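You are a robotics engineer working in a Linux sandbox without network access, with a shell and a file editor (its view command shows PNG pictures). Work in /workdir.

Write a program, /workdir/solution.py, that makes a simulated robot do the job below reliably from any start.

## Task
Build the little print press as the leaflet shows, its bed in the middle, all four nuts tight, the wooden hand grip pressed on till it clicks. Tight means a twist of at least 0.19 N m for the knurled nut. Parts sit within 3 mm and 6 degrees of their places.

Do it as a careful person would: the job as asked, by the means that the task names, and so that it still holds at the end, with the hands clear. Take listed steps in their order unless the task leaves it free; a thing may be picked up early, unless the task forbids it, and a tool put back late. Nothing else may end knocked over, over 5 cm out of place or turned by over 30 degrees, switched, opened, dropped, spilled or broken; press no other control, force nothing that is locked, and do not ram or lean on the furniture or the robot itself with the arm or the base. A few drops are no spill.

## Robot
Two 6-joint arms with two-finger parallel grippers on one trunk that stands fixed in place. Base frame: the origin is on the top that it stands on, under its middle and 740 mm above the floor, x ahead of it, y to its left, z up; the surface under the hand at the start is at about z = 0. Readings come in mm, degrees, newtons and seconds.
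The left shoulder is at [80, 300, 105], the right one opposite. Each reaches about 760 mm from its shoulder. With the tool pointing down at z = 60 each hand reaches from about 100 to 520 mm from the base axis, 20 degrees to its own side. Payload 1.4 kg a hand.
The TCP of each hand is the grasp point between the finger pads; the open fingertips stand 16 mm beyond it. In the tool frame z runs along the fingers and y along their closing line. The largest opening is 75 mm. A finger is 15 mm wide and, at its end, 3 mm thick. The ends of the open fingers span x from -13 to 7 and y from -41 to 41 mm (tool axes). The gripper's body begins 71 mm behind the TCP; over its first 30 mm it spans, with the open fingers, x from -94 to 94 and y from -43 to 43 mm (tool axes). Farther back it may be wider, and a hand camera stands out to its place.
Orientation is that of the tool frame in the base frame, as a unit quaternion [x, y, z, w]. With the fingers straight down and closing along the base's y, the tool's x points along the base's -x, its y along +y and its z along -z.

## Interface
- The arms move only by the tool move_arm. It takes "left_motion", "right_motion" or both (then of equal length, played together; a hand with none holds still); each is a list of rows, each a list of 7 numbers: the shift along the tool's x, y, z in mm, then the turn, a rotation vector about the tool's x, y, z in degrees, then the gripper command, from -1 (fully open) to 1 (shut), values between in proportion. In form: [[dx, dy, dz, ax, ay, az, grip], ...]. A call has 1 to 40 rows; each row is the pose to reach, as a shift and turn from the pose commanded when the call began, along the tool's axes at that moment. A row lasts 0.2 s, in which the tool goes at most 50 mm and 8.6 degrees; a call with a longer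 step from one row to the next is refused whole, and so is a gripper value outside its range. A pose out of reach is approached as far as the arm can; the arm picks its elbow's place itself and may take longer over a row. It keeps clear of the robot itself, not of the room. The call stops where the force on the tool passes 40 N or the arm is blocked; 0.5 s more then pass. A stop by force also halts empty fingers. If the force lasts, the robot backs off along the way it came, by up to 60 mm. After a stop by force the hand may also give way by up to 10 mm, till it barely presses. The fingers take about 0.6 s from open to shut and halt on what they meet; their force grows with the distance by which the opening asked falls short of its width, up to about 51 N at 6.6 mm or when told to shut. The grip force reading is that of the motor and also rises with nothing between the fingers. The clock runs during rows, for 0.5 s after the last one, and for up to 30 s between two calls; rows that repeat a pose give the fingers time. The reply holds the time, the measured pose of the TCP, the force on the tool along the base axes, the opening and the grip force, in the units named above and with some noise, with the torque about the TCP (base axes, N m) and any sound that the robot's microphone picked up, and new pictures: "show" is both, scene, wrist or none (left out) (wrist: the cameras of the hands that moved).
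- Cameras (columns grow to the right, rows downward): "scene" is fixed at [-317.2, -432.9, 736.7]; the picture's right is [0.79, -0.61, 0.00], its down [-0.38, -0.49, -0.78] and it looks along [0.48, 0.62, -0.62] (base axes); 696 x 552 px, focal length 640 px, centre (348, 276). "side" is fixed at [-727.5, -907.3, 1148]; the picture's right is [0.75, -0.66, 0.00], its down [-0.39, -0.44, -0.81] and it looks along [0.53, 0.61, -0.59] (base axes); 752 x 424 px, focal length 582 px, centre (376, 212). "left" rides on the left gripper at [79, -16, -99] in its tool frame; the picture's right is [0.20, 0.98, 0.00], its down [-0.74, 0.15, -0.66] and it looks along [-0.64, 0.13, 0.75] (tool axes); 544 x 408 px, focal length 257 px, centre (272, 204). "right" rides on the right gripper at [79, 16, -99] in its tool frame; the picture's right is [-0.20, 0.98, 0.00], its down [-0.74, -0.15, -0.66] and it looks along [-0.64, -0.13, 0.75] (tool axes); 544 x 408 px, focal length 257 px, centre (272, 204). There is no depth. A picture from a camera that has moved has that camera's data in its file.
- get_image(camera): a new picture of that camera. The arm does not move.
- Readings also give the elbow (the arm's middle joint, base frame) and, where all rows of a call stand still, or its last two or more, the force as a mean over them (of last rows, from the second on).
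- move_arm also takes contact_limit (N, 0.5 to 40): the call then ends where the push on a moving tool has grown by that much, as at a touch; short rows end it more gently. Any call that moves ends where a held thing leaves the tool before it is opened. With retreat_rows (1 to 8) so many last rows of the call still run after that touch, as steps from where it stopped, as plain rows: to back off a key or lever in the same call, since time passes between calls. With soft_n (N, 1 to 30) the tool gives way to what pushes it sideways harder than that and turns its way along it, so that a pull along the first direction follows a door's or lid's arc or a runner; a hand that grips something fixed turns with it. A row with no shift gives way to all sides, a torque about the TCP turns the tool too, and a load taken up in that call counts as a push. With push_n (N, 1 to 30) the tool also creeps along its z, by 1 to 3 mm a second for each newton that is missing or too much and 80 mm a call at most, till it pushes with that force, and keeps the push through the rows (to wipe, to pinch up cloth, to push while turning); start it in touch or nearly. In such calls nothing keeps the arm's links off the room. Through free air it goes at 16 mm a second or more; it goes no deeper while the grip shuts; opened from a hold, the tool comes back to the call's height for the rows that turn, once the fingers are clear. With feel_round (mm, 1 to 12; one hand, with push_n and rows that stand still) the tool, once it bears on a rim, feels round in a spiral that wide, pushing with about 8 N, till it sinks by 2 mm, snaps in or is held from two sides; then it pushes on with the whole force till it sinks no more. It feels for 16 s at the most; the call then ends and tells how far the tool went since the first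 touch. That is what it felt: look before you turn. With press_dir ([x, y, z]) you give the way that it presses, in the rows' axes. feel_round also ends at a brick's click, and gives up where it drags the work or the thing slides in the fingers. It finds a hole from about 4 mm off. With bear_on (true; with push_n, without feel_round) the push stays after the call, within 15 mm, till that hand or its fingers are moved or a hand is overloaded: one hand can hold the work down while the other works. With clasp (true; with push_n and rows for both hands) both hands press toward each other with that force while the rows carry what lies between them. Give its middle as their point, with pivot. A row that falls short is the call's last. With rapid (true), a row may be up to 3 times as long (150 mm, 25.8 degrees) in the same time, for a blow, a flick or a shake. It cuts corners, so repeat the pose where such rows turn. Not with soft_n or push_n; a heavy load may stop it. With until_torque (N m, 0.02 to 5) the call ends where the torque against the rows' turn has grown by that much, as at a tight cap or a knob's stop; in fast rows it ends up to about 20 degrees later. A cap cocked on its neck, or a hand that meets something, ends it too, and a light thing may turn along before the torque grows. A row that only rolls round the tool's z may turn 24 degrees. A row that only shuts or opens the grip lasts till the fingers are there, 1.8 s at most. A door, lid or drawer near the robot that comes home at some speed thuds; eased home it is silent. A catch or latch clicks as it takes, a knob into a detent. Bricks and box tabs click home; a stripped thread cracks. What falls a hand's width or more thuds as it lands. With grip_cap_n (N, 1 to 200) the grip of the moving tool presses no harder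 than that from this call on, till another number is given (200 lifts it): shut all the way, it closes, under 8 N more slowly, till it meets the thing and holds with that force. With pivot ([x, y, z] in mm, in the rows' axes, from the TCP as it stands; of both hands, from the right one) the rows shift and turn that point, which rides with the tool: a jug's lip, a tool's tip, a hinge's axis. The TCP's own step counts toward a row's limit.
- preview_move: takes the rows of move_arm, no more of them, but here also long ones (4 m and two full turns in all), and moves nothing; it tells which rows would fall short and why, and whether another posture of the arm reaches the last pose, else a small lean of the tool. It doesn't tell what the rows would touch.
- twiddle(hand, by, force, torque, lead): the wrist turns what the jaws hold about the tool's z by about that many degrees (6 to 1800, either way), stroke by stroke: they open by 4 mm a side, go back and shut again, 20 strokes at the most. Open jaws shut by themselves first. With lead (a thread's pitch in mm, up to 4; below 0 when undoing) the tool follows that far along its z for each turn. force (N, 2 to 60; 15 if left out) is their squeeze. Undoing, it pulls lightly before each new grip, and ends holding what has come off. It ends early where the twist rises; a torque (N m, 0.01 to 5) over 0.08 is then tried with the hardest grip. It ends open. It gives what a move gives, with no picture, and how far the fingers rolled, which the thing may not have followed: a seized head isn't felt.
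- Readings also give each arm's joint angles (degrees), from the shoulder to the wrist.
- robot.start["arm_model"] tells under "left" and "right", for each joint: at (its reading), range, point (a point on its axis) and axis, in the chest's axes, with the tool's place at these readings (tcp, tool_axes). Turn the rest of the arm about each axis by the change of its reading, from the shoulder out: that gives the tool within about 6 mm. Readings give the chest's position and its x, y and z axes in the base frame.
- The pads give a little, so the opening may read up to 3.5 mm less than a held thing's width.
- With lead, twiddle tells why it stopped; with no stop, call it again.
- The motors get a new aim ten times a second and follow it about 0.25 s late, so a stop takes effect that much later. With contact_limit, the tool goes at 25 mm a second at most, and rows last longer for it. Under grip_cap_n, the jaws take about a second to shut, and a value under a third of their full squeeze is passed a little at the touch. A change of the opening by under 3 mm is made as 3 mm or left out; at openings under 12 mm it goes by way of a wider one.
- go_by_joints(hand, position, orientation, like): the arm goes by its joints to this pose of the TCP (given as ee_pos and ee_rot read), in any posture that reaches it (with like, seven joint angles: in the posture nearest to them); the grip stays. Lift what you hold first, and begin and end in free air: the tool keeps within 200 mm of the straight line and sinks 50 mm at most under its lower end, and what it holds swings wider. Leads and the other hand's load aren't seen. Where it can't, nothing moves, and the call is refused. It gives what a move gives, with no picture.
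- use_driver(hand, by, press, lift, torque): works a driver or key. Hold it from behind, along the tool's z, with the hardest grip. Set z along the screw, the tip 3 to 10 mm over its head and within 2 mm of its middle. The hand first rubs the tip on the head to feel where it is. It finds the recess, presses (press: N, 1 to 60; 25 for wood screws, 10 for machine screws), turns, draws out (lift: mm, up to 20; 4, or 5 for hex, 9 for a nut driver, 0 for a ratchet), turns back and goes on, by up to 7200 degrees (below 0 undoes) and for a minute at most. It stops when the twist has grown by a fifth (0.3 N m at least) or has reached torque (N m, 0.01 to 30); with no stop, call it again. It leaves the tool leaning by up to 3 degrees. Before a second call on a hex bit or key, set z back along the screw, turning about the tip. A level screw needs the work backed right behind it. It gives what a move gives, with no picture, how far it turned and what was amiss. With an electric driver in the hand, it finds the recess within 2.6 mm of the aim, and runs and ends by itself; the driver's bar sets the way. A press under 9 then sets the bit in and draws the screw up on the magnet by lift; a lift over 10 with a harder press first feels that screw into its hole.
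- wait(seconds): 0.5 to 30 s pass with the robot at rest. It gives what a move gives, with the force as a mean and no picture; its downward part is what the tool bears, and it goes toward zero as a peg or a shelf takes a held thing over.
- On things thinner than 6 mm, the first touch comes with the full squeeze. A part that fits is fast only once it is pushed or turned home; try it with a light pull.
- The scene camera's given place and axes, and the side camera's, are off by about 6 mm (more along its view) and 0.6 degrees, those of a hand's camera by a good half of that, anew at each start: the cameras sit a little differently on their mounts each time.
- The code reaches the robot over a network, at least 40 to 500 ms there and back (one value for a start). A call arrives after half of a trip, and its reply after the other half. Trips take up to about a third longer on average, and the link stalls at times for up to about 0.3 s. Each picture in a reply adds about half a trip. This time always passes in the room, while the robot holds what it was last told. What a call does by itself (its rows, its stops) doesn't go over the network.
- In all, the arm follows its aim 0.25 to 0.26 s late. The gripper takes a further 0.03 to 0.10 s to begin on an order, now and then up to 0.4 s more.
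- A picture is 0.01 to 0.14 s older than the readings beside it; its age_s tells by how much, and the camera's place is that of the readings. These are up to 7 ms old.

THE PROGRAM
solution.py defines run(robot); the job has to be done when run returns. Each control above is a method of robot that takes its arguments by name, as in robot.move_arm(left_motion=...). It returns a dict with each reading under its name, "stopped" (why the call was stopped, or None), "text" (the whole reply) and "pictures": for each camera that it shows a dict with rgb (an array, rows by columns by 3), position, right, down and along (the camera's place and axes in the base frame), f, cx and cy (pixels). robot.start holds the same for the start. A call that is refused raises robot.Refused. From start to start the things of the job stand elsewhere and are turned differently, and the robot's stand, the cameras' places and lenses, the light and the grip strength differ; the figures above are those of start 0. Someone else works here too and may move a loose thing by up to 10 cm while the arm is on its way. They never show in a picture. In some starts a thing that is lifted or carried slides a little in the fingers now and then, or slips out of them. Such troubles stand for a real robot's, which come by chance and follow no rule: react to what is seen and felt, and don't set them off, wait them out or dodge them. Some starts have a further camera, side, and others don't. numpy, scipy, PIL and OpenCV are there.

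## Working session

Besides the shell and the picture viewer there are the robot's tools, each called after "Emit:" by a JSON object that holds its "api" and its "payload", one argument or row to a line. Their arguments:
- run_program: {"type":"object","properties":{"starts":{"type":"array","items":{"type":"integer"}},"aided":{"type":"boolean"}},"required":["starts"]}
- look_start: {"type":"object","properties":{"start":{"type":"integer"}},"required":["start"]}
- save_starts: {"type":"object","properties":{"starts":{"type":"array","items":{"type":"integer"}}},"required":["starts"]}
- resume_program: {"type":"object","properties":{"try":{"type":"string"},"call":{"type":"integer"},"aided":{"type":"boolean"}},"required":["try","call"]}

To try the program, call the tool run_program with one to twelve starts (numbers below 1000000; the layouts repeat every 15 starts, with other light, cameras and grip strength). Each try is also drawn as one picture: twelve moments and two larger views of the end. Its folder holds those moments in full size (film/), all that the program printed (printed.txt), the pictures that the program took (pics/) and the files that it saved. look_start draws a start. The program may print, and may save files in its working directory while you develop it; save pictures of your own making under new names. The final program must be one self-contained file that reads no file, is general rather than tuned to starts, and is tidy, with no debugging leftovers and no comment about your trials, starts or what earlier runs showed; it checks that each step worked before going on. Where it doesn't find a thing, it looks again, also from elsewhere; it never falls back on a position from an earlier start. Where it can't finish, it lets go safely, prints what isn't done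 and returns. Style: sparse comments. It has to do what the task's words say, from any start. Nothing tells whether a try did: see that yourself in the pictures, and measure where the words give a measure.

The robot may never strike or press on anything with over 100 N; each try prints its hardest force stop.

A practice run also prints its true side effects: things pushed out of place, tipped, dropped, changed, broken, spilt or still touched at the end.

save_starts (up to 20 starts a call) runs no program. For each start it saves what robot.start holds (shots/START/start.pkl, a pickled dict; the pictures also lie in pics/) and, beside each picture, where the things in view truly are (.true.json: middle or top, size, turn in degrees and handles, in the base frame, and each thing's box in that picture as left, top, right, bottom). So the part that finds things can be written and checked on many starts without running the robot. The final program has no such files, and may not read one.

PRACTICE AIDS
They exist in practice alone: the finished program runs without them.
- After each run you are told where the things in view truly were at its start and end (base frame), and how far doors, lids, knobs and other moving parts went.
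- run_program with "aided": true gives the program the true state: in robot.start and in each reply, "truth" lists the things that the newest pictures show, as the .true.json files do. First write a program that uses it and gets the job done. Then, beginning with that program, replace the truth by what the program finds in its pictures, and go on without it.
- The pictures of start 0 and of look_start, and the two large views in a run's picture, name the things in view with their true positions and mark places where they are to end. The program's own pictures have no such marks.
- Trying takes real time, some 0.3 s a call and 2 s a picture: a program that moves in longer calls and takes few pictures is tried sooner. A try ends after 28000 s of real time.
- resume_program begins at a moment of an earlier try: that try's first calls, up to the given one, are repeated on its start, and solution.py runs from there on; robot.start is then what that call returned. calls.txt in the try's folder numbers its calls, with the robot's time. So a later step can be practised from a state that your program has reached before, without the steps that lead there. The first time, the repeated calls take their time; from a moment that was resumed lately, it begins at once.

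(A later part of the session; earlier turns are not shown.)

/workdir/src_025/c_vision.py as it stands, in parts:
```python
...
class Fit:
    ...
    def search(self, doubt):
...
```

```bash
cd /workdir; ls runs | tail -40; grep -n "def note_fit" -A8 src/*.py; cat src/b_parts.py
```

```text
039_start134
040_start140
040_start141
041_start142
041_start143
041_start144
041_start145
041_start146
041_start147
041_start148
041_start149
041_start150
041_start151
041_start152
041_start153
042_start110
042_start113
042_start120
042_start123
042_start125
042_start133
042_start144
042_start146
042_start150
042_start49
042_start61
042_start80
043_start110
044_start200
044_start201
044_start202
044_start203
044_start204
044_start205
044_start206
044_start207
044_start208
044_start209
044_start211
044_start212


# ---------------------------------------------------------------- the kit

PLATE, POST_TOP = 14.0, 109.0
THREAD, LEAD, TIGHT = 7.5, 1.25, 0.42
POST_X, POST_Y, FORK_X, FORK_Y = 52.0, 28.0, 31.2, 64.9
SIGNS = list(itertools.product((1, -1), repeat=2))


def base_shape():
    shape = Shape("black").slab(69.3, 89.5, 1.5, PLATE, 4)
    floor, top = PLATE + 21.8, PLATE + 34.6
    fork = ((-8.2, PLATE), (8.2, PLATE), (8.2, top), (3.6, top), (3.6, floor), (-3.6, floor), (-3.6, top), (-8.2, top))
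    for sx, sy in SIGNS:
        x, y = sx * POST_X, sy * POST_Y
        shape.rod((x, y, 0), 2, 3.95, PLATE + 1, POST_TOP - 3, 4, False).ring((x, y, POST_TOP), 2, 3.0, 14)
        shape.solid((x, y, POST_TOP - 1.5), (3.3, 3.3, 1.5), 2, False)
        x, y = sx * FORK_X, sy * FORK_Y
        shape.solid((x, y, (PLATE + floor) / 2), (2.4, 8.2, (floor - PLATE) / 2))
        for side in (1, -1):
            shape.solid((x, y + side * 5.9, (PLATE + top) / 2), (2.4, 2.3, (top - PLATE) / 2))
            shape.loop([(x + side * 2.4, y + dy, z) for dy, z in fork], 5)
    return shape


def block_shape(colour, height, notch):
    shape = Shape(colour).solid((0, 0, (height - notch) / 2), (40, 8, (height - notch) / 2))
    cut = [(4.6, height), (4.6, height - notch), (-4.6, height - notch), (-4.6, height)] if notch else []
    shape.prism([(-39.85, 0), (39.85, 0), (39.85, height)] + cut + [(-39.85, height)], 7.88, 2.5)
    for side in (1, -1):
        if notch:
            shape.solid((side * 22.3, 0, height - notch / 2), (17.7, 8, notch / 2))
        shape.ring((side * POST_Y, 0, height), 2, 4.7, 20).ring((side * POST_Y, 0, 0), 2, 4.7, 20)
    return shape


def roller_shape(colour, radius, face, half, pin, back, front):
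    shape = Shape(colour).rod((0, 0, 0), 0, radius, 1 - half, half - 1, 5).solid((0, 0, 0), (half, face, face), 0, False)
    for side, end in ((-1, back), (1, front)):
        shape.ring((side * half, 0, 0), 0, face, int(14 + 2 * radius)).ring((side * end, 0, 0), 0, pin - 0.7, 8)
        shape.rod((0, 0, 0), 0, pin, *sorted((side * half, side * end)), 3, False)
    return shape


def bed_shape():
    return Shape("clay").slab(85.8, 27.75, 0, 8).loop([(30.8, 18.6, 8), (-30.8, 18.6, 8), (-30.8, -18.6, 8), (30.8, -18.6, 8)])


def lino_shape():
    shape = Shape("grey").slab(29.9, 17.9, 0, 8, 2)
    shape.painted[0] = False
    return shape.solid((0, 0, 7.6), (29.95, 17.95, 0.45))


def nut_shape():
    shape = Shape("black", 0.35).rod((0, 0, 0), 2, 12.45, 6, 16, 2).solid((0, 0, 3), (8, 8, 3), 2)
    shape.ring((0, 0, 16), 2, 12.45, 46).ring((0, 0, 6), 2, 12.45, 46).ring((0, 0, 0), 2, 8, 16)
    shape.twins = np.array([carry(turn(2, angle), (radius, 0, 16)) for angle in range(0, 360, 20) for radius in (6.8, 10.2)])
    return shape.ring((0, 0, 16), 2, 4.5, 10).ring((0, 0, 0), 2, 4.5, 10)


def wheel_shape():
    shape = Shape("walnut", 0.4).rod((0, 0, 0), 0, 26, -8.5, 8.5, 2).ring((-8.5, 0, 0), 0, 4.1, 16)
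    shape.rod((0, 0, 0), 0, 9.8, 8.5, 12.3, 2, False).ring((12.3, 0, 0), 0, 9.8, 20)
    return shape.ring((-8.5, 0, 0), 0, 26, 50).ring((8.5, 0, 0), 0, 26, 50)


def rack_shape():
    """The board and cradles round the brass roller."""
    shape = Shape().solid((0, 20, 2.5), (73, 106, 2.5))
    for side, (y, x) in itertools.product((1, -1), ((-60, 50), (0, 50), (55, 32), (105, 32))):
        shape.solid((side * x, y, 13), (4, 8, 13))
    return shape


class Kind:
    """A sort of part in one way of lying. Its x runs along it, and the fingers close along its y.

    along, lows: where the fingertips may take it. turns: the turns that leave it as it was.
    perches: the heights of its origin on its stand. seats: its places on the base. entry: how
    far from its seat it first meets its guides. flips: the turns in a hand that it takes to set it upright.
    plain: how much better its outline has to match, because other things have much the same.
    rival: the way of lying that has the same outline when turned half round.
    """

    def __init__(self, name, shape, count=1, perches=(), width=0, along=(0,), lows=(), turns=((0, 0), (180, 0)),
                 seats=(), entry=0.0, stand=None, flips=0, plain=0.0):
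        self.name, self.shape, self.count, self.perches, self.width = name, shape, count, perches, width
        self.seats, self.entry, self.stand, self.home, self.slots = seats, entry, stand, self, (0,)
        self.family, self.frame, self.tumbles, self.flips, self.plain, self.rival = self, np.eye(4), [], flips, plain, None
        self.turns = [(turn(2, yaw) @ turn(0, roll), abs(roll) / 20) for yaw, roll in turns]
        self.rolls = any(roll for yaw, roll in turns)
        self.period = min([yaw for yaw, roll in turns if yaw] + [360])
        self.size, self.rise = np.ptp(shape.bounds(), axis=0).max(), max(0.0, -shape.bounds()[0][2])
        self.span = min(self.size / 2, 45) if self.size > 55 else 0
        self.core, self.hull = shape.core(), shape.hull()
        self.grips = []
        for yaw in (0, 180) if self.period == 360 else (0,):
            for s, low, pitch in itertools.product(along, lows, range(-70, 71, 5) if flips else PITCHES):
                attitude = pointing(yaw, pitch)
                tips = carry(attitude, [(7.5, 0, 16), (-5, 0, 16), (-17, 0, 2)])[:, 2].min()
                grip = shift(s - 10 * attitude[0, 2], 0, low - tips) @ attitude
                cost = abs(s - along[0]) / 18 + abs(low - lows[0]) / 7 + (abs(pitch - 10) / (50 if flips else 22)) ** 1.5
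                self.grips.append((cost, grip))
        self.grips.sort(key=lambda option: option[0])

    def tumble(self, rot, flips, along, lows, turns=((0, 0),), colour=None):
        """Add a way in which the part may lie after a fall."""
        low, high = self.shape.moved(rot).bounds()
        frame = shift(*-(low + high)[:2] / 2, -low[2]) @ rot
        kind = Kind(self.name, self.shape.moved(frame), 0, (), high[1] - low[1], along, lows, turns, flips=flips)
        kind.family, kind.frame = self, frame
        if colour:
            kind.shape.colour, kind.shape.painted = colour, np.ones_like(kind.shape.painted)
        self.tumbles.append(kind)
        return kind

    def ways_down(self, rest):
        """Poses in which a held part can be let go to lie as rest, in the axes of that, each with its cost."""
        links = [np.eye(4)] if rest is self else [rest.frame @ m @ inv(self.frame) for m, _ in self.family.turns]
        links = {tuple(link[2, :3].round(2) + 0): link for link in links if abs(link[2, 1]) < 0.01}
        points, ways = np.vstack(self.shape.cages()), []
        for link, tilt in itertools.product(links.values(), range(-80, 81, 5 if self.flips else 10)):
            level, tilted = carry(link, points), carry(link @ turn(1, tilt), points)
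            pivot = tilted[:, 2].argmin()
            lever = carry(link, self.core.mean(0)) - level[pivot]
            balance = np.degrees(np.arctan2(abs(lever @ np.cross(link[:3, 1], UP)), lever[2])) + 1e-3
            # A plate can only be turned past its edge if it is let go a little above the table.
            for height in (0, 12, 24) if abs(tilt) > 55 else (0,):
                if abs(tilt) < max(balance - 10, 1):
                    way = shift(*(level - tilted)[pivot, :2], height - rest.rise - tilted[pivot, 2]) @ link @ turn(1, tilt)
                    ways += [(m @ way, cost + 3 * (tilt / balance) ** 2 + abs(tilt) / 10 + height / 12) for m, cost in rest.turns]
        return ways


PITCHES = (-45, -30, -20, -10, 0, 8, 15, 22, 30, 40, 50)
ROLLS = (0, 15, -15, 30, -30)
ROLLING = tuple(itertools.product((0, 180), ROLLS))
EITHER_WAY, ROUND = ((0, 0), (180, 0)), tuple((yaw, 0) for yaw in range(0, 360, 20))
BLOCK_ALONG = (0, 8, -8, 16, -16)


def block_seats(level):
    return [flat(side * POST_X, 0, PLATE + level, 90) for side in (1, -1)]


BASE = Kind("press base", base_shape())
LEAFLET = Shape().solid((45, 0, 177), (55, 222, 133)).solid((55, 0, 17), (45, 222, 27))
SHORT = Kind("short bearing block", block_shape("teal", 21.9, 8.7), 2, (), 16, BLOCK_ALONG, (10, 13),
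             seats=block_seats(0), entry=POST_TOP - PLATE)
GUIDE = Kind("white guide roller", roller_shape("white", 5.6, 4.9, 28.1, 3.0, 38, 38), 2, (11, 21), 12, (0, 10, -10), (-3.5,),
             ROLLING, [flat(0, side * FORK_Y, PLATE + 24.2, 0) for side in (1, -1)], 16.5)
STEEL = Kind("steel roller", roller_shape("grey", 12.9, 12.2, 43, 3.9, 61, 61), 1, (22,), 26, (0, 7, -7, 14), (-8, -6),
             ROLLING, [flat(0, 0, PLATE + 17.2, 0)], 17.5)
BED = Kind("bed", bed_shape(), 1, (13,), 56, (0, 15, -15, 30, -30, 42, -42, 48, -48, 70, -70), (-2.5, 2),
           seats=[flat(0, 0, PLATE + 30.2, 90)], entry=4.5, stand=Shape().solid((0, 0, 6.5), (60, 18, 6.5)).solid((0, 0, 2.5), (70, 35, 2.5)))
LINO = Kind("lino block", lino_shape(), 1, (), 36, (0, 10, -10), (4.5,),
            seats=[flat(0, 0, PLATE + 35.2, 90)], entry=3, plain=0.12)
TALL = Kind("tall bearing block", block_shape("red", 38.4, 8.4), 2, (), 16, BLOCK_ALONG, (16, 22, 27),
            seats=block_seats(22), entry=POST_TOP - PLATE - 22)
BRASS = Kind("brass roller", roller_shape("brass", 12.9, 12.2, 43, 3.9, 61, 80), 1, (22,), 26, (0, 7, -7, 14, -14), (-8, -6),
             tuple((0, roll) for roll in ROLLS), [flat(0, 0, PLATE + 56.1, yaw) for yaw in (0, 180)], 17.5, rack_shape())
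YOKE = Kind("yoke", block_shape("yellow", 19.8, 0), 2, (), 16, BLOCK_ALONG + (22, -22), (4, 7.5, 11),
            seats=block_seats(60.5), entry=POST_TOP - PLATE - 60.5)
NUT = Kind("nut", nut_shape(), 4, (), 25, (0,), (7,), ROUND,
           [shift(sx * POST_X, sy * POST_Y, PLATE + 80.5) for sx, sy in SIGNS], POST_TOP - PLATE - 80.5)
WHEEL = Kind("hand grip", wheel_shape(), 1, (31,), 52, (0,), (-8,), ((0, 0), (0, 30), (0, -30)),
             [flat(side * 71.5, 0, PLATE + 56.1, 90 - 90 * side) for side in (1, -1)], 17,
             Shape().solid((0, 0, 2.5), (28, 33, 2.5)).solid((11.8, 0, 8), (2, 26, 7)).solid((-11.8, 0, 8), (2, 26, 7)))
GUIDE.home, GUIDE.slots = BRASS, (55, 105)
STEEL.home, STEEL.slots = BRASS, (-60,)
# How short of their seats these are let go, and how much more is allowed.
STOPS = {NUT: (THREAD, 3.0), WHEEL: (1.5, 3.5)}
BEARERS = {LINO: BED, WHEEL: BRASS}
BED_ENDS = Kind("bed", BED.shape, 1, (), 56, (79, -79, 70, -70), (2, 5.5))
PARTS = (SHORT, GUIDE, STEEL, BED, LINO, TALL, BRASS, YOKE, NUT, WHEEL)

ENDS = (26, -26, 18, -18, 0)
for block in (SHORT, TALL, YOKE):
    on_side = block.tumble(turn(0, 90), 2, ENDS, (3,), EITHER_WAY if block is YOKE else ((0, 0),))
    on_end = block.tumble(turn(1, 90), 1, (0, 4, -4), (60, 50), EITHER_WAY if block is YOKE else ((0, 0),))
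    if block is not YOKE:
        block.rival = block.tumble(turn(0, 180), 2, ENDS, (block.shape.bounds()[1][2] - 17,), EITHER_WAY)
        block.rival.rival, on_side.rival, on_end.rival = block, on_side, on_end
BED.rival = BED.tumble(turn(0, 180), 1, (70, -70, 55, -55, 30, -30), (1.8,), EITHER_WAY)
BED.rival.rival = BED
LINO.tumble(turn(0, 180), 1, (18, -18, 23, -23, 0), (1.8,), EITHER_WAY, "pale")
NUT.tumble(turn(0, 180), 2, (0,), (3, 6), ROUND)
NUT.tumble(turn(1, 90), 1, (3, 5), (7, 4))
WHEEL.tumble(turn(1, -90), 1, (0,), (2,), ROUND)
WHEEL.tumble(turn(1, 90), 1, (0,), (5,), ROUND)
# Paints that can be taken for each other.
ALIKE = (("black",), ("teal",), ("red",), ("yellow", "brass"), ("grey", "white"), ("clay",), ("walnut",), ("pale",))
```

```bash
cd /workdir; awk -F'[][ ]' '$2>=505 && $2<=560' runs/044_start207*/out.txt | cut -c1-200 | head -120
```

```text
[508 820] view 85 right tcp [228.14 122.83  54.15] gap 30.00 q [ 68.  39. -23.  61.  -9.  39.]
[508 820]    measure yoke q 1.00 c 0.98 s 1.00 [218.5 117.1  -0.3] yaw 30.4 far 161
[508 820]    learn yoke d [ 0.86 -1.09 -0.26] [ 0.5   0.14 -0.13] strain 1.6
[511 824] GRIP yoke gap 15.10 off [ 0.25 -0.79  0.96]
[515 832] DROP yoke [279.1, -32.6, 152.4]
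[515 832]   stop right test drop [-0.3  0.1  0.6] []
[515 832] no way right False [50.99 12.12 -5.87 69.38 -3.72 16.22] [49.77 12.03 -5.24 69.24 -3.6  14.8 ]
[520 838] view 86 right tcp [276.52 -31.01 204.05] gap 74.90 q [ 50.  16. -22.  82.  -3.  18.]
[520 838]    measure press base q 0.92 c 0.57 s 0.19 [234.   -8.5   0.5] yaw 124.7 far 295
[520 838]    learn press base d [-1.45  0.57  0.04] [-0.17  0.03  0.13] strain 1.1
[520 838]    measure yoke q 0.61 c 0.00 s 0.39 [262.7 -49.4  61.8] yaw -145.8 far 236
[520 838]    learn yoke d [  0.48  -1.06 -12.99] [-3.04 -2.99 -0.46] strain 5.7
[520 838] inspect yoke True [ 2.27 -1.49 -9.78] [ 2.3   1.64 11.19] 3.20
[520 838] PLAN yoke right cost 2.29 from [260.99 -50.06  64.95] to [263.79 -49.98  74.7 ] grip [-24.59   0.    24.9 ] 15.00 True 0 0
[524 844] view 87 right tcp [233.17 -79.2  157.98] gap 74.90 q [49.  0.  6. 71. -1. 17.]
[524 844]    measure yoke q 0.87 c -0.02 s 0.69 [260.8 -52.6  58.9] yaw -145.7 far 228
[524 844]    learn yoke d [ 1.32  2.32 -6.03] [ 1.95  0.99 -0.  ] strain 5.5
[531 853] GRIP yoke gap 15.40 off [0.4  0.48 0.58]
[536 858] view 88 right tcp [240.72 -65.59 149.61] gap 15.40 q [51.  3.  6. 69. -4. 18.]
[536 858]    measure press base q 0.68 c 0.55 s 0.21 [235.   -4.8   3.3] yaw 124.9 far 264
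[536 858]    learn press base d [ 1.32 -2.58  3.08] [-0.75 -0.12  0.29] strain 4.7
[536 858]    measure yoke q 0.69 c 0.00 s 0.41 [259.2 -52.3 120.4] yaw 34.6 far 165
[536 858]    learn yoke d [-0.11  1.15 -1.82] [ 0.79 -0.59  0.07] strain 14.4
[539 862] view 89 right tcp [241.55 -66.15 142.37] gap 15.40 q [51.  3.  7. 68. -4. 18.]
[539 862]    measure press base q 0.66 c 0.53 s 0.20 [234.2  -7.7   0. ] yaw 124.6 far 259
[539 862]    learn press base d [-0.61 -0.14 -0.42] [-0.08  0.1  -0.02] strain 0.9
[539 862]    measure yoke q 0.68 c 0.00 s 0.41 [260.5 -51.4 115.7] yaw 34.5 far 165
[539 862]    learn yoke d [ 0.15  0.3  -0.14] [ 0.37 -0.06 -0.22] strain 1.3
[545 870] peck yoke dist 27.78 aim 27.50 [-2.4 -0.4 -1.1]
[547 873]   stop right stopped in row 4 (right hand): the force on the tool changed by as much as was asked; the commanded pose now lies on the row's line, as far along as the tool got [-0.5 -1.1 -4.2
[549 874] view 90 right tcp [240.92 -66.74 103.74] gap 15.40 q [51.  3. 15. 59. -4. 19.]
[549 874]    measure press base q 0.83 c 0.89 s 0.22 [234.8  -7.3   0.5] yaw 124.5 far 227
[549 874]    learn press base d [-0.49 -0.85  0.12] [-0.12  0.12 -0.2 ] strain 0.5
[549 874]    measure yoke q 0.77 c 0.00 s 0.36 [258.7 -52.4  76.7] yaw 34.2 far 164
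[549 874]    learn yoke d [-0.76  0.47  0.13] [ 0.97  0.47 -0.61] strain 4.8
[549 874] down yoke 1.57 [5.12 0.89 2.76] [-0.2 -0.8 -3.4] 1.92
[554 882] view 91 right tcp [241.68 -65.19 155.58] gap 74.90 q [52.  3.  3. 70. -5. 18.]
[554 882]    measure press base q 0.79 c 0.48 s 0.24 [233.2  -7.8   0.4] yaw 124.6 far 269
[554 882]    learn press base d [ 0.05  0.84 -0.  ] [ 0.22 -0.03  0.  ] strain 0.4
[554 882]    measure yoke q 0.78 c 0.00 s 0.60 [263.4 -50.3  58.5] yaw -144.9 far 218
[554 882]    learn yoke d [  0.38  -0.01 -16.3 ] [0.41 3.16 0.51] strain 10.2
[554 882] inspect yoke True [  1.23  -0.15 -15.08] [ 1.28  0.47 17.01] 2.80
[554 882] PLAN yoke right cost 3.00 from [262.62 -50.67  59.7 ] to [263.81 -50.06  74.78] grip [-24.59   0.    28.4 ] 15.00 True 0 0
[558 888] view 92 right tcp [223.5  -77.86 153.27] gap 74.90 q [54. -4. 12. 66. -6. 20.]
[558 888]    measure yoke q 0.82 c 0.00 s 0.70 [262.8 -50.3  56. ] yaw -145.1 far 230
[558 888]    learn yoke d [-0.21 -0.21 -3.71] [-0.5  -2.43 -0.15] strain 3.3
```

```bash
cd /workdir; cat > dev/cstat.py <<'E'
import glob,re,sys,collections,numpy as np
D=collections.defaultdict(list)
for f in sorted(glob.glob('runs/03[89]_*/out.txt')+glob.glob('runs/04[1-4]_*/out.txt')):
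    L=open(f).read().split('\n'); gap=75
    for i,l in enumerate(L):
        m=re.search(r'view \d+ \w+ tcp .* gap ([\d.]+)',l)
        if m: gap=float(m.group(1))
        m=re.search(r'measure (.+?) q ([\d.-]+) c ([\d.-]+) s ([\d.-]+) \[(.*?)\].* far (\d+)',l)
        if m and i+1<len(L) and 'learn' in L[i+1]:
            k,q,c,s=m.group(1),*map(float,m.group(2,3,4)); z=float(m.group(5).split()[2])
            nxt=L[i+2] if i+2<len(L) else ''
            mode='inspect' if 'inspect' in nxt else 'held' if gap<60 and int(m.group(6))<190 and z>25 else 'other'
            D[k,mode].append((c,q,s,f.split('/')[1],l.split(']')[0]))
for k in sorted(D):
    c=np.array([d[0] for d in D[k]])
    low=[d for d in D[k] if d[0]<0.15]
    print(k,len(c),'pct',np.percentile(c,[0,1,5,50]).round(2),'low',len(low),dict(collections.Counter(d[3] for d in low).most_common(5)))
E
python dev/cstat.py; grep -n "colour" src/c_vision.py
```

```text
('bed', 'held') 324 pct [0.19 0.24 0.45 0.82] low 0 {}
('bed', 'inspect') 57 pct [0.84 0.85 0.92 0.98] low 0 {}
('bed', 'other') 564 pct [0.46 0.8  0.84 0.96] low 0 {}
('brass roller', 'held') 301 pct [0.   0.   0.36 0.85] low 12 {'038_start109': 3, '042_start49': 2, '038_start105': 1, '038_start111': 1, '038_start115': 1}
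('brass roller', 'inspect') 56 pct [0.88 0.89 0.9  0.96] low 0 {}
('brass roller', 'other') 512 pct [0.26 0.45 0.57 0.8 ] low 0 {}
('fingers', 'other') 120 pct [0. 0. 0. 0.] low 120 {'038_start105': 2, '038_start106': 2, '038_start107': 2, '038_start108': 2, '038_start109': 2}
('hand grip', 'held') 247 pct [0.37 0.4  0.5  0.87] low 0 {}
('hand grip', 'inspect') 53 pct [0.69 0.71 0.78 0.95] low 0 {}
('hand grip', 'other') 275 pct [0.21 0.33 0.68 0.89] low 0 {}
('lino block', 'held') 173 pct [-0.19 -0.    0.13  0.51] low 11 {'038_start109': 1, '038_start113': 1, '038_start115': 1, '039_start122': 1, '039_start124': 1}
('lino block', 'inspect') 56 pct [0.97 0.97 0.97 0.98] low 0 {}
('lino block', 'other') 237 pct [0.15 0.33 0.63 0.98] low 0 {}
('nut', 'held') 3037 pct [-0.11  0.1   0.3   0.65] low 50 {'039_start124': 7, '042_start49': 7, '038_start111': 6, '039_start123': 5, '041_start153': 4}
('nut', 'inspect') 20 pct [0.24 0.24 0.25 0.6 ] low 0 {}
('nut', 'other') 769 pct [0.16 0.22 0.42 0.66] low 0 {}
('press base', 'other') 7068 pct [-0.33  0.13  0.33  0.76] low 77 {'044_start207': 8, '039_start132': 7, '038_start109': 3, '039_start123': 3, '039_start124': 3}
('short bearing block', 'held') 290 pct [0.32 0.38 0.59 0.88] low 0 {}
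('short bearing block', 'inspect') 118 pct [0.73 0.77 0.83 0.92] low 0 {}
('short bearing block', 'other') 666 pct [0.24 0.36 0.57 0.89] low 0 {}
('steel roller', 'held') 223 pct [0.15 0.16 0.24 0.43] low 0 {}
('steel roller', 'inspect') 61 pct [0.37 0.37 0.42 0.69] low 0 {}
('steel roller', 'other') 342 pct [0.16 0.18 0.2  0.38] low 0 {}
('tall bearing block', 'held') 389 pct [0.15 0.4  0.56 0.85] low 0 {}
('tall bearing block', 'inspect') 112 pct [0.55 0.56 0.72 0.92] low 0 {}
('tall bearing block', 'other') 522 pct [0.27 0.42 0.67 0.97] low 0 {}
('white guide roller', 'held') 398 pct [-0.21 -0.    0.07  0.52] low 32 {'038_start111': 4, '038_start107': 3, '044_start204': 3, '038_start112': 2, '039_start121': 2}
('white guide roller', 'inspect') 118 pct [0.75 0.87 0.95 1.  ] low 0 {}
('white guide roller', 'other') 620 pct [0.22 0.45 0.63 0.85] low 0 {}
('yoke', 'held') 1199 pct [-0.47  0.    0.57  0.95] low 31 {'044_start207': 19, '044_start200': 5, '039_start128': 4, '042_start133': 3}
('yoke', 'inspect') 116 pct [-0.07  0.    0.24  0.86] low 5 {'044_start207': 5}
('yoke', 'other') 689 pct [-0.05  0.    0.37  0.94] low 14 {'044_start207': 9, '044_start200': 5}
56:    def paint(self, colour):
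57:        if colour not in self.paints:
58:            self.paints[colour] = PAINTS[colour](*self.tint.transpose(2, 0, 1)).astype(np.float32)
59:        return self.paints[colour]
61:    def cues(self, colour, sigma):
63:        key = colour, round(3 * np.log(sigma))
65:            paint = self.paint(colour) if colour else np.zeros_like(self.free, np.float32)
126:        if shape.colour and len(self.uv):
162:def search_pose(view, colour, line, guess, doubt, tried):
174:        score = lookup(view.cues(colour, sigma), uv).reshape(len(tries), -1) @ weights
191:            start = search_pose(view, None if i else shape.colour, line, guess, doubt, [fit.seen for fit in fits[2:]])
205:        self.info, self.quality, self.colour, self.share = np.zeros((6, 6)), 0.0, 0.0, 0.0
232:        if self.shape.colour:
233:            self.weigh_colour()
242:        return self.quality + paint * self.colour - 0.006 * self.strain() - self.odds
253:    def weigh_colour(self):
259:            inside, deeper, outside = lookup(view.paint(self.shape.colour), [line.uv[rim] + k * inward for k in (2, 5, -2.5)])
260:            self.colour = np.mean(np.maximum(inside, deeper) - outside)
279:    cues, found = view.cues(kind.shape.colour, np.clip(size / 32, 1.2, 6)), []
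```

```bash
cd /workdir; grep -n -E "DROP|TROUBLE|found|PLAN|inspect|GRIP" runs/044_start200/out.txt | grep -i yoke | cut -c1-190; echo; grep -E "measure yoke" runs/044_start200/out.txt | awk '$8<0.15' | head; grep -E "measure yoke q [0-9.]+ c (0.0|-0|0.1[0-4])" runs/044_start200/out.txt runs/039_start128/out.txt runs/042_start133/out.txt | cut -c1-160
```

```text
23:[11 14] found yoke [282.65 231.82   0.01] 172.96  
115:[47 79] found yoke [176.56 526.85  -0.  ] 148.51  
732:[564 900] PLAN yoke left cost 1.75 from [278.96 234.08   0.01] to [298.33  46.28  74.6 ] grip [-10.59   0.    28.4 ] 15.00 True 0 0
739:[576 916] GRIP yoke gap 15.30 off [-0.26 -0.12  0.5 ]
762:[599 941] inspect yoke True [ 0.18 -0.86 -0.53] [0.19 0.94 0.64] 0.45
763:[599 941] PLAN yoke left cost 1.75 from [170.58 526.29   0.03] to [299.21 150.26  74.12] grip [-10.59   0.    28.4 ] 15.00 True 0 0
770:[611 958] GRIP yoke gap 15.20 off [0.58 0.83 0.75]
771:[615 968] DROP yoke [291.9, 147.4, 172.8]
774:[615 968] TROUBLE the yoke has slipped
786:[622 974] found yoke [338.05 150.62  88.41] 1.75 tumbled [-0.01  0.01  1.  ]
787:[622 974] PLAN yoke left cost 4.11 from [338.05 150.62  88.41] to [130.  60.   0.] grip [-8.66  0.   17.5 ] 60.00 False 0 2
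796:[634 1000] GRIP yoke gap 5.60 off [-1.02 -5.97  0.31]
797:[636 1003] TROUBLE the fingers missed the yoke
798:[636 1003] PLAN yoke left cost 3.77 from [344.31 159.59  85.77] to [130.  60.   0.] grip [18.34  0.   19.03] 50.00 False 0 2
818:[650 1035] GRIP yoke gap 0.00 off [-0.02 -0.26  0.19]
819:[652 1038] TROUBLE the fingers missed the yoke
820:[652 1038] PLAN yoke right cost 4.21 from [342.82 165.07  92.99] to [160.  30.   0.] grip [ 9.81  0.   18.32] 55.00 False 0 2
829:[669 1077] GRIP yoke gap 0.00 off [1.42 1.2  0.48]
830:[671 1080] TROUBLE the fingers missed the yoke
831:[671 1080] PLAN yoke left cost 3.93 from [343.49 163.12  93.61] to [130.  90.   0.] grip [17.34  0.   17.5 ] 60.00 False 0 2
840:[688 1116] GRIP yoke gap 0.00 off [-0.98 -1.76  0.  ]
841:[690 1119] TROUBLE the fingers missed the yoke
842:[690 1119] PLAN yoke left cost 4.12 from [337.92 175.69  93.8 ] to [130.  60.   0.] grip [10.93  0.   19.62] 45.00 False 0 2
861:[703 1146] GRIP yoke gap 0.00 off [0.65 0.22 0.46]
862:[705 1149] TROUBLE the fingers missed the yoke
863:[705 1149] PLAN yoke left cost 4.56 from [341.66 177.17 109.38] to [130.  60.   0.] grip [-6.43  0.   20.08] 40.00 False 0 2
876:[709 1162] found yoke [324.39 122.5   71.36] 161.18 tumbled [0.44 0.14 0.89]
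877:[709 1162] PLAN yoke left cost 7.84 from [324.39 122.5   71.36] to [130.  60.   0.] grip [-35.06   0.    16.56] 65.00 False 0 2
884:[721 1184] GRIP yoke gap 19.50 off [ 0.8  -0.77  0.74]
889:[732 1202] PLAN yoke left cost 1.67 from [128.7   58.11   0.  ] to [130.  90.   0.] grip [ 7.07  0.   74.85] -45.00 False 0 1
898:[737 1228] found yoke [129.24  58.91   0.01] -29.69 tumbled 
899:[737 1228] PLAN yoke left cost 1.67 from [129.24  58.91   0.01] to [160. -30.   0.] grip [ 7.07  0.   74.85] -45.00 False 0 1
906:[749 1245] GRIP yoke gap 15.20 off [ 0.82 -0.46  0.01]
911:[759 1266] PLAN yoke left cost 1.75 from [161.72 -36.75   0.  ] to [299.94 149.8   75.01] grip [-10.59   0.    28.4 ] 15.00 True 0 0
921:[763 1270] found yoke [161.98 -34.98   0.05] 90.73  
922:[763 1270] PLAN yoke left cost 1.75 from [161.98 -34.98   0.05] to [299.72 149.63  74.72] grip [-10.59   0.    28.4 ] 15.00 True 0 0
929:[776 1283] GRIP yoke gap 15.20 off [-0.63  0.72  0.07]
930:[780 1291] DROP yoke [274.3, 117.9, 156.9]
933:[780 1291] TROUBLE the yoke has slipped
949:[787 1297] found yoke [267.75  93.51  67.65] 153.58 tumbled [-0.33 -0.27  0.9 ]
950:[787 1297] PLAN yoke left cost 7.12 from [267.75  93.51  67.65] to [160.   0.   0.] grip [-25.66   0.    19.03] 50.00 False 0 2
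957:[799 1327] GRIP yoke gap 19.20 off [-1.05 -0.39 -0.25]
962:[809 1346] PLAN yoke right cost 2.30 from [158.84  -0.32   0.  ] to [160.  60.   0.] grip [ 5.    0.   76.36] -30.00 False 0 1
970:[815 1357] found yoke [159.91   2.41  -0.07] 150.87 tumbled 
971:[815 1357] PLAN yoke right cost 2.56 from [159.91   2.41  -0.07] to [160.  30.   0.] grip [ 5.    0.   76.36] -30.00 False 0 1
978:[829 1372] GRIP yoke gap 15.20 off [ 0.36  0.51 -0.25]
982:[839 1390] PLAN yoke left cost 1.75 from [161.7   36.18   0.  ] to [299.32 149.72  74.55] grip [-10.59   0.    28.4 ] 15.00 True 0 0
991:[845 1402] found yoke [160.17  34.86   0.05] 60.61  
992:[845 1402] PLAN yoke left cost 1.75 from [160.17  34.86   0.05] to [299.38 149.96  74.08] grip [-10.59   0.    28.4 ] 15.00 True 0 0
999:[859 1416] GRIP yoke gap 15.30 off [-0.07  0.81  0.59]
1023:[878 1442] inspect yoke True [-0.32  0.26  0.18] [0.32 0.42 0.25] 0.15

[626 990]    measure yoke q 0.81 c -0.04 s 0.39 [346.1 158.1  85.1] yaw 5.3 far 208
[631 995]    measure yoke q 0.88 c -0.47 s 0.24 [344.4 160.3  85.7] yaw 7.0 far 161
[640 1022]    measure yoke q 0.56 c -0.00 s 0.87 [343.7 163.3  91.3] yaw 7.1 far 174
[645 1029]    measure yoke q 0.49 c 0.00 s 0.76 [343.4 165.5  94.2] yaw 6.1 far 139
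[658 1065]    measure yoke q 0.79 c 0.00 s 0.86 [340.7 158.9  91.3] yaw 3.0 far 183
[663 1070]    measure yoke q 0.74 c -0.00 s 1.00 [344.  164.   95.2] yaw 1.6 far 148
[677 1105]    measure yoke q 0.64 c 0.00 s 0.41 [340.1 171.1  89.4] yaw 5.1 far 172
[682 1109]    measure yoke q 0.55 c 0.00 s 0.55 [338.1 176.5  94.4] yaw 1.2 far 134
[694 1134]    measure yoke q 0.76 c 0.00 s 1.00 [341.8 176.5 104.3] yaw 2.8 far 183
[699 1141]    measure yoke q 0.78 c 0.00 s 1.00 [342.3 177.  111.1] yaw 4.5 far 144
runs/044_start200/out.txt:[626 990]    measure yoke q 0.81 c -0.04 s 0.39 [346.1 158.1  85.1] yaw 5.3 far 208
runs/044_start200/out.txt:[631 995]    measure yoke q 0.88 c -0.47 s 0.24 [344.4 160.3  85.7] yaw 7.0 far 161
runs/044_start200/out.txt:[640 1022]    measure yoke q 0.56 c -0.00 s 0.87 [343.7 163.3  91.3] yaw 7.1 far 174
runs/044_start200/out.txt:[645 1029]    measure yoke q 0.49 c 0.00 s 0.76 [343.4 165.5  94.2] yaw 6.1 far 139
runs/044_start200/out.txt:[658 1065]    measure yoke q 0.79 c 0.00 s 0.86 [340.7 158.9  91.3] yaw 3.0 far 183
runs/044_start200/out.txt:[663 1070]    measure yoke q 0.74 c -0.00 s 1.00 [344.  164.   95.2] yaw 1.6 far 148
runs/044_start200/out.txt:[677 1105]    measure yoke q 0.64 c 0.00 s 0.41 [340.1 171.1  89.4] yaw 5.1 far 172
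runs/044_start200/out.txt:[682 1109]    measure yoke q 0.55 c 0.00 s 0.55 [338.1 176.5  94.4] yaw 1.2 far 134
runs/044_start200/out.txt:[694 1134]    measure yoke q 0.76 c 0.00 s 1.00 [341.8 176.5 104.3] yaw 2.8 far 183
runs/044_start200/out.txt:[699 1141]    measure yoke q 0.78 c 0.00 s 1.00 [342.3 177.  111.1] yaw 4.5 far 144
runs/039_start128/out.txt:[467 738]    measure yoke q 0.16 c 0.00 s 1.00 [374.7 437.8   0.4] yaw 174.6 far 181
runs/039_start128/out.txt:[472 744]    measure yoke q 0.16 c 0.00 s 1.00 [377.3 438.    1.1] yaw 174.9 far 199
runs/039_start128/out.txt:[519 812]    measure yoke q 0.95 c 0.10 s 0.74 [277.6 -72.6 123.4] yaw 178.3 far 143
runs/039_start128/out.txt:[522 816]    measure yoke q 0.96 c 0.12 s 0.74 [279.  -74.3 116.1] yaw 178.5 far 143
runs/039_start128/out.txt:[530 824]    measure yoke q 0.97 c 0.08 s 0.74 [282.9 -74.1 115.3] yaw 178.3 far 143
runs/039_start128/out.txt:[540 836]    measure yoke q 1.00 c -0.05 s 0.47 [282.2 -74.   75.8] yaw 178.1 far 143
runs/042_start133/out.txt:[520 989]    measure yoke q 0.95 c 0.07 s 0.36 [396.3 236.5 124.7] yaw 91.4 far 159
runs/042_start133/out.txt:[523 993]    measure yoke q 0.96 c 0.09 s 0.36 [395.7 233.1 114.8] yaw 90.5 far 159
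runs/042_start133/out.txt:[529 1003]    measure yoke q 0.94 c 0.12 s 0.29 [395.3 232.5  76. ] yaw 90.6 far 158
```

```bash
cd /workdir; grep -E "DROP|TROUBLE|found|PLAN|inspect|GRIP" runs/044_start208/out.txt | tail -32 | cut -c1-190; ls runs/044_start208 runs/044_start208/states | head -70 | tr '\n' ' '; echo; grep -E "DROP|TROUBLE|found|PLAN|inspect|GRIP" runs/044_start202/out.txt | tail -22 | cut -c1-190
```

```text
[47 104] found bed [379.53 510.05  13.34] 85.18  
[53 116] found yoke [543.06 482.99  -0.  ] 132.37  
[57 122] found short bearing block [177.23 461.85  -0.  ] 139.95  
[57 122] found short bearing block [198.8  528.66   0.01] 174.30  
[57 122] found tall bearing block [297.28 663.47  -0.01] 61.70  
[57 122] found yoke [298.69 521.46  -0.01] 60.07  
[65 135] found tall bearing block [258.2  429.23  -0.02] 53.74  
[65 135] PLAN short bearing block left cost 2.64 from [178.   462.29   0.02] to [289.63 232.37  14.05] grip [ 5.41  0.   27.4 ] 15.00 True 0 0
[78 158] GRIP short bearing block gap 15.10 off [-0.74 -0.1   0.53]
[102 203] inspect short bearing block True [-0.46 -0.7   0.  ] [0.46 0.95 0.2 ] 0.38
[102 203] PLAN short bearing block left cost 3.30 from [199.85 529.39   0.01] to [393.36 233.33  13.57] grip [ 5.41  0.   27.4 ] 15.00 True 0 0
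[113 221] GRIP short bearing block gap 15.10 off [-0.89 -0.31  0.32]
[133 256] inspect short bearing block True [-0.56 -0.86 -0.03] [0.56 0.88 0.19] 0.64
[133 256] PLAN white guide roller left cost 0.11 from [337.46 -22.01  21.17] to [340.86 297.72  37.77] grip [-2.59  0.   13.9 ] 15.00 True 0 0
[144 274] GRIP white guide roller gap 10.50 off [ 0.77 -0.2  -0.28]
[167 310] inspect white guide roller True [ 1.3  -0.09 -0.36] [1.3  0.2  0.43] 0.10
[167 310] PLAN white guide roller left cost 2.46 from [402.19  -0.37  10.66] to [342.19 167.77  37.76] grip [ 6.25  0.   14.14] 22.00 True 0 0
[182 336] GRIP white guide roller gap 10.50 off [0.19 0.31 0.53]
[203 370] inspect white guide roller True [-0.17  0.11  0.64] [0.18 0.16 1.06] 0.62
[203 370] PLAN steel roller left cost 0.40 from [222.46 -17.46  22.03] to [341.63 232.98  30.79] grip [-3.75  0.    9.64] 22.00 True 0 0
[214 390] GRIP steel roller gap 25.20 off [-0.11 -0.11  0.01]
[218 396] DROP steel roller [280.1, 44.3, 92.5]
[218 396] TROUBLE the steel roller has slipped
[233 428] found steel roller [251.52   8.42  13.58] 87.71  [-0.04 -0.    1.  ]
[233 428] TROUBLE no way to take the steel roller to its place
[239 452] TROUBLE no way to take the steel roller to its place
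[243 466] TROUBLE no way to take the steel roller to its place
[247 478] TROUBLE no way to take the steel roller to its place
[251 491] TROUBLE no way to take the steel roller to its place
[255 504] TROUBLE no way to take the steel roller to its place
[259 517] TROUBLE no way to take the steel roller to its place
[263 530] TROUBLE no way to take the steel roller to its place
runs/044_start208: calls.txt film film.png fits.pkl log.pkl out.txt pics printed.txt solution.py states views  runs/044_start208/states: 102.pkl 133.pkl 167.pkl 203.pkl 233.pkl 239.pkl 243.pkl 247.pkl 251.pkl 255.pkl 259.pkl 65.pkl 
[842 1349] PLAN nut right cost 0.03 from [ 477.55 -369.71   -0.01] to [ 193.   -124.82   95.  ] grip [-1.39  0.   23.89] 8.00 True 0 0
[855 1367] GRIP nut gap 24.60 off [-0.05 -0.02  0.45]
[952 1536] PLAN nut right cost 0.03 from [ 104.46 -454.65    0.01] to [ 248.66 -122.62   94.48] grip [-1.39  0.   23.89] 8.00 True 0 0
[963 1553] GRIP nut gap 24.60 off [0.05 1.16 0.62]
[1035 1698] PLAN nut right cost 0.40 from [ 543.66 -427.8    -0.  ] to [244.71 -19.68  94.74] grip [-3.75  0.   24.64] 22.00 True 0 0
[1049 1718] GRIP nut gap 24.20 off [-0.27  0.49  0.66]
[1053 1726] DROP nut [473.3, -207.8, 135.3]
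[1053 1726] TROUBLE the nut has slipped
[1144 1888] TROUBLE no nut found
[1208 1993] TROUBLE no nut found
[1266 2107] TROUBLE no nut found
[1322 2215] TROUBLE no nut found
[1385 2333] TROUBLE no nut found
[1447 2437] TROUBLE no nut found
[1512 2556] TROUBLE no nut found
[1578 2677] TROUBLE no nut found
[1641 2794] TROUBLE no nut found
[1706 2916] TROUBLE no nut found
[1770 3039] TROUBLE no nut found
[1834 3154] TROUBLE no nut found
[1898 3267] TROUBLE no nut found
[1955 3376] TROUBLE no nut found
```

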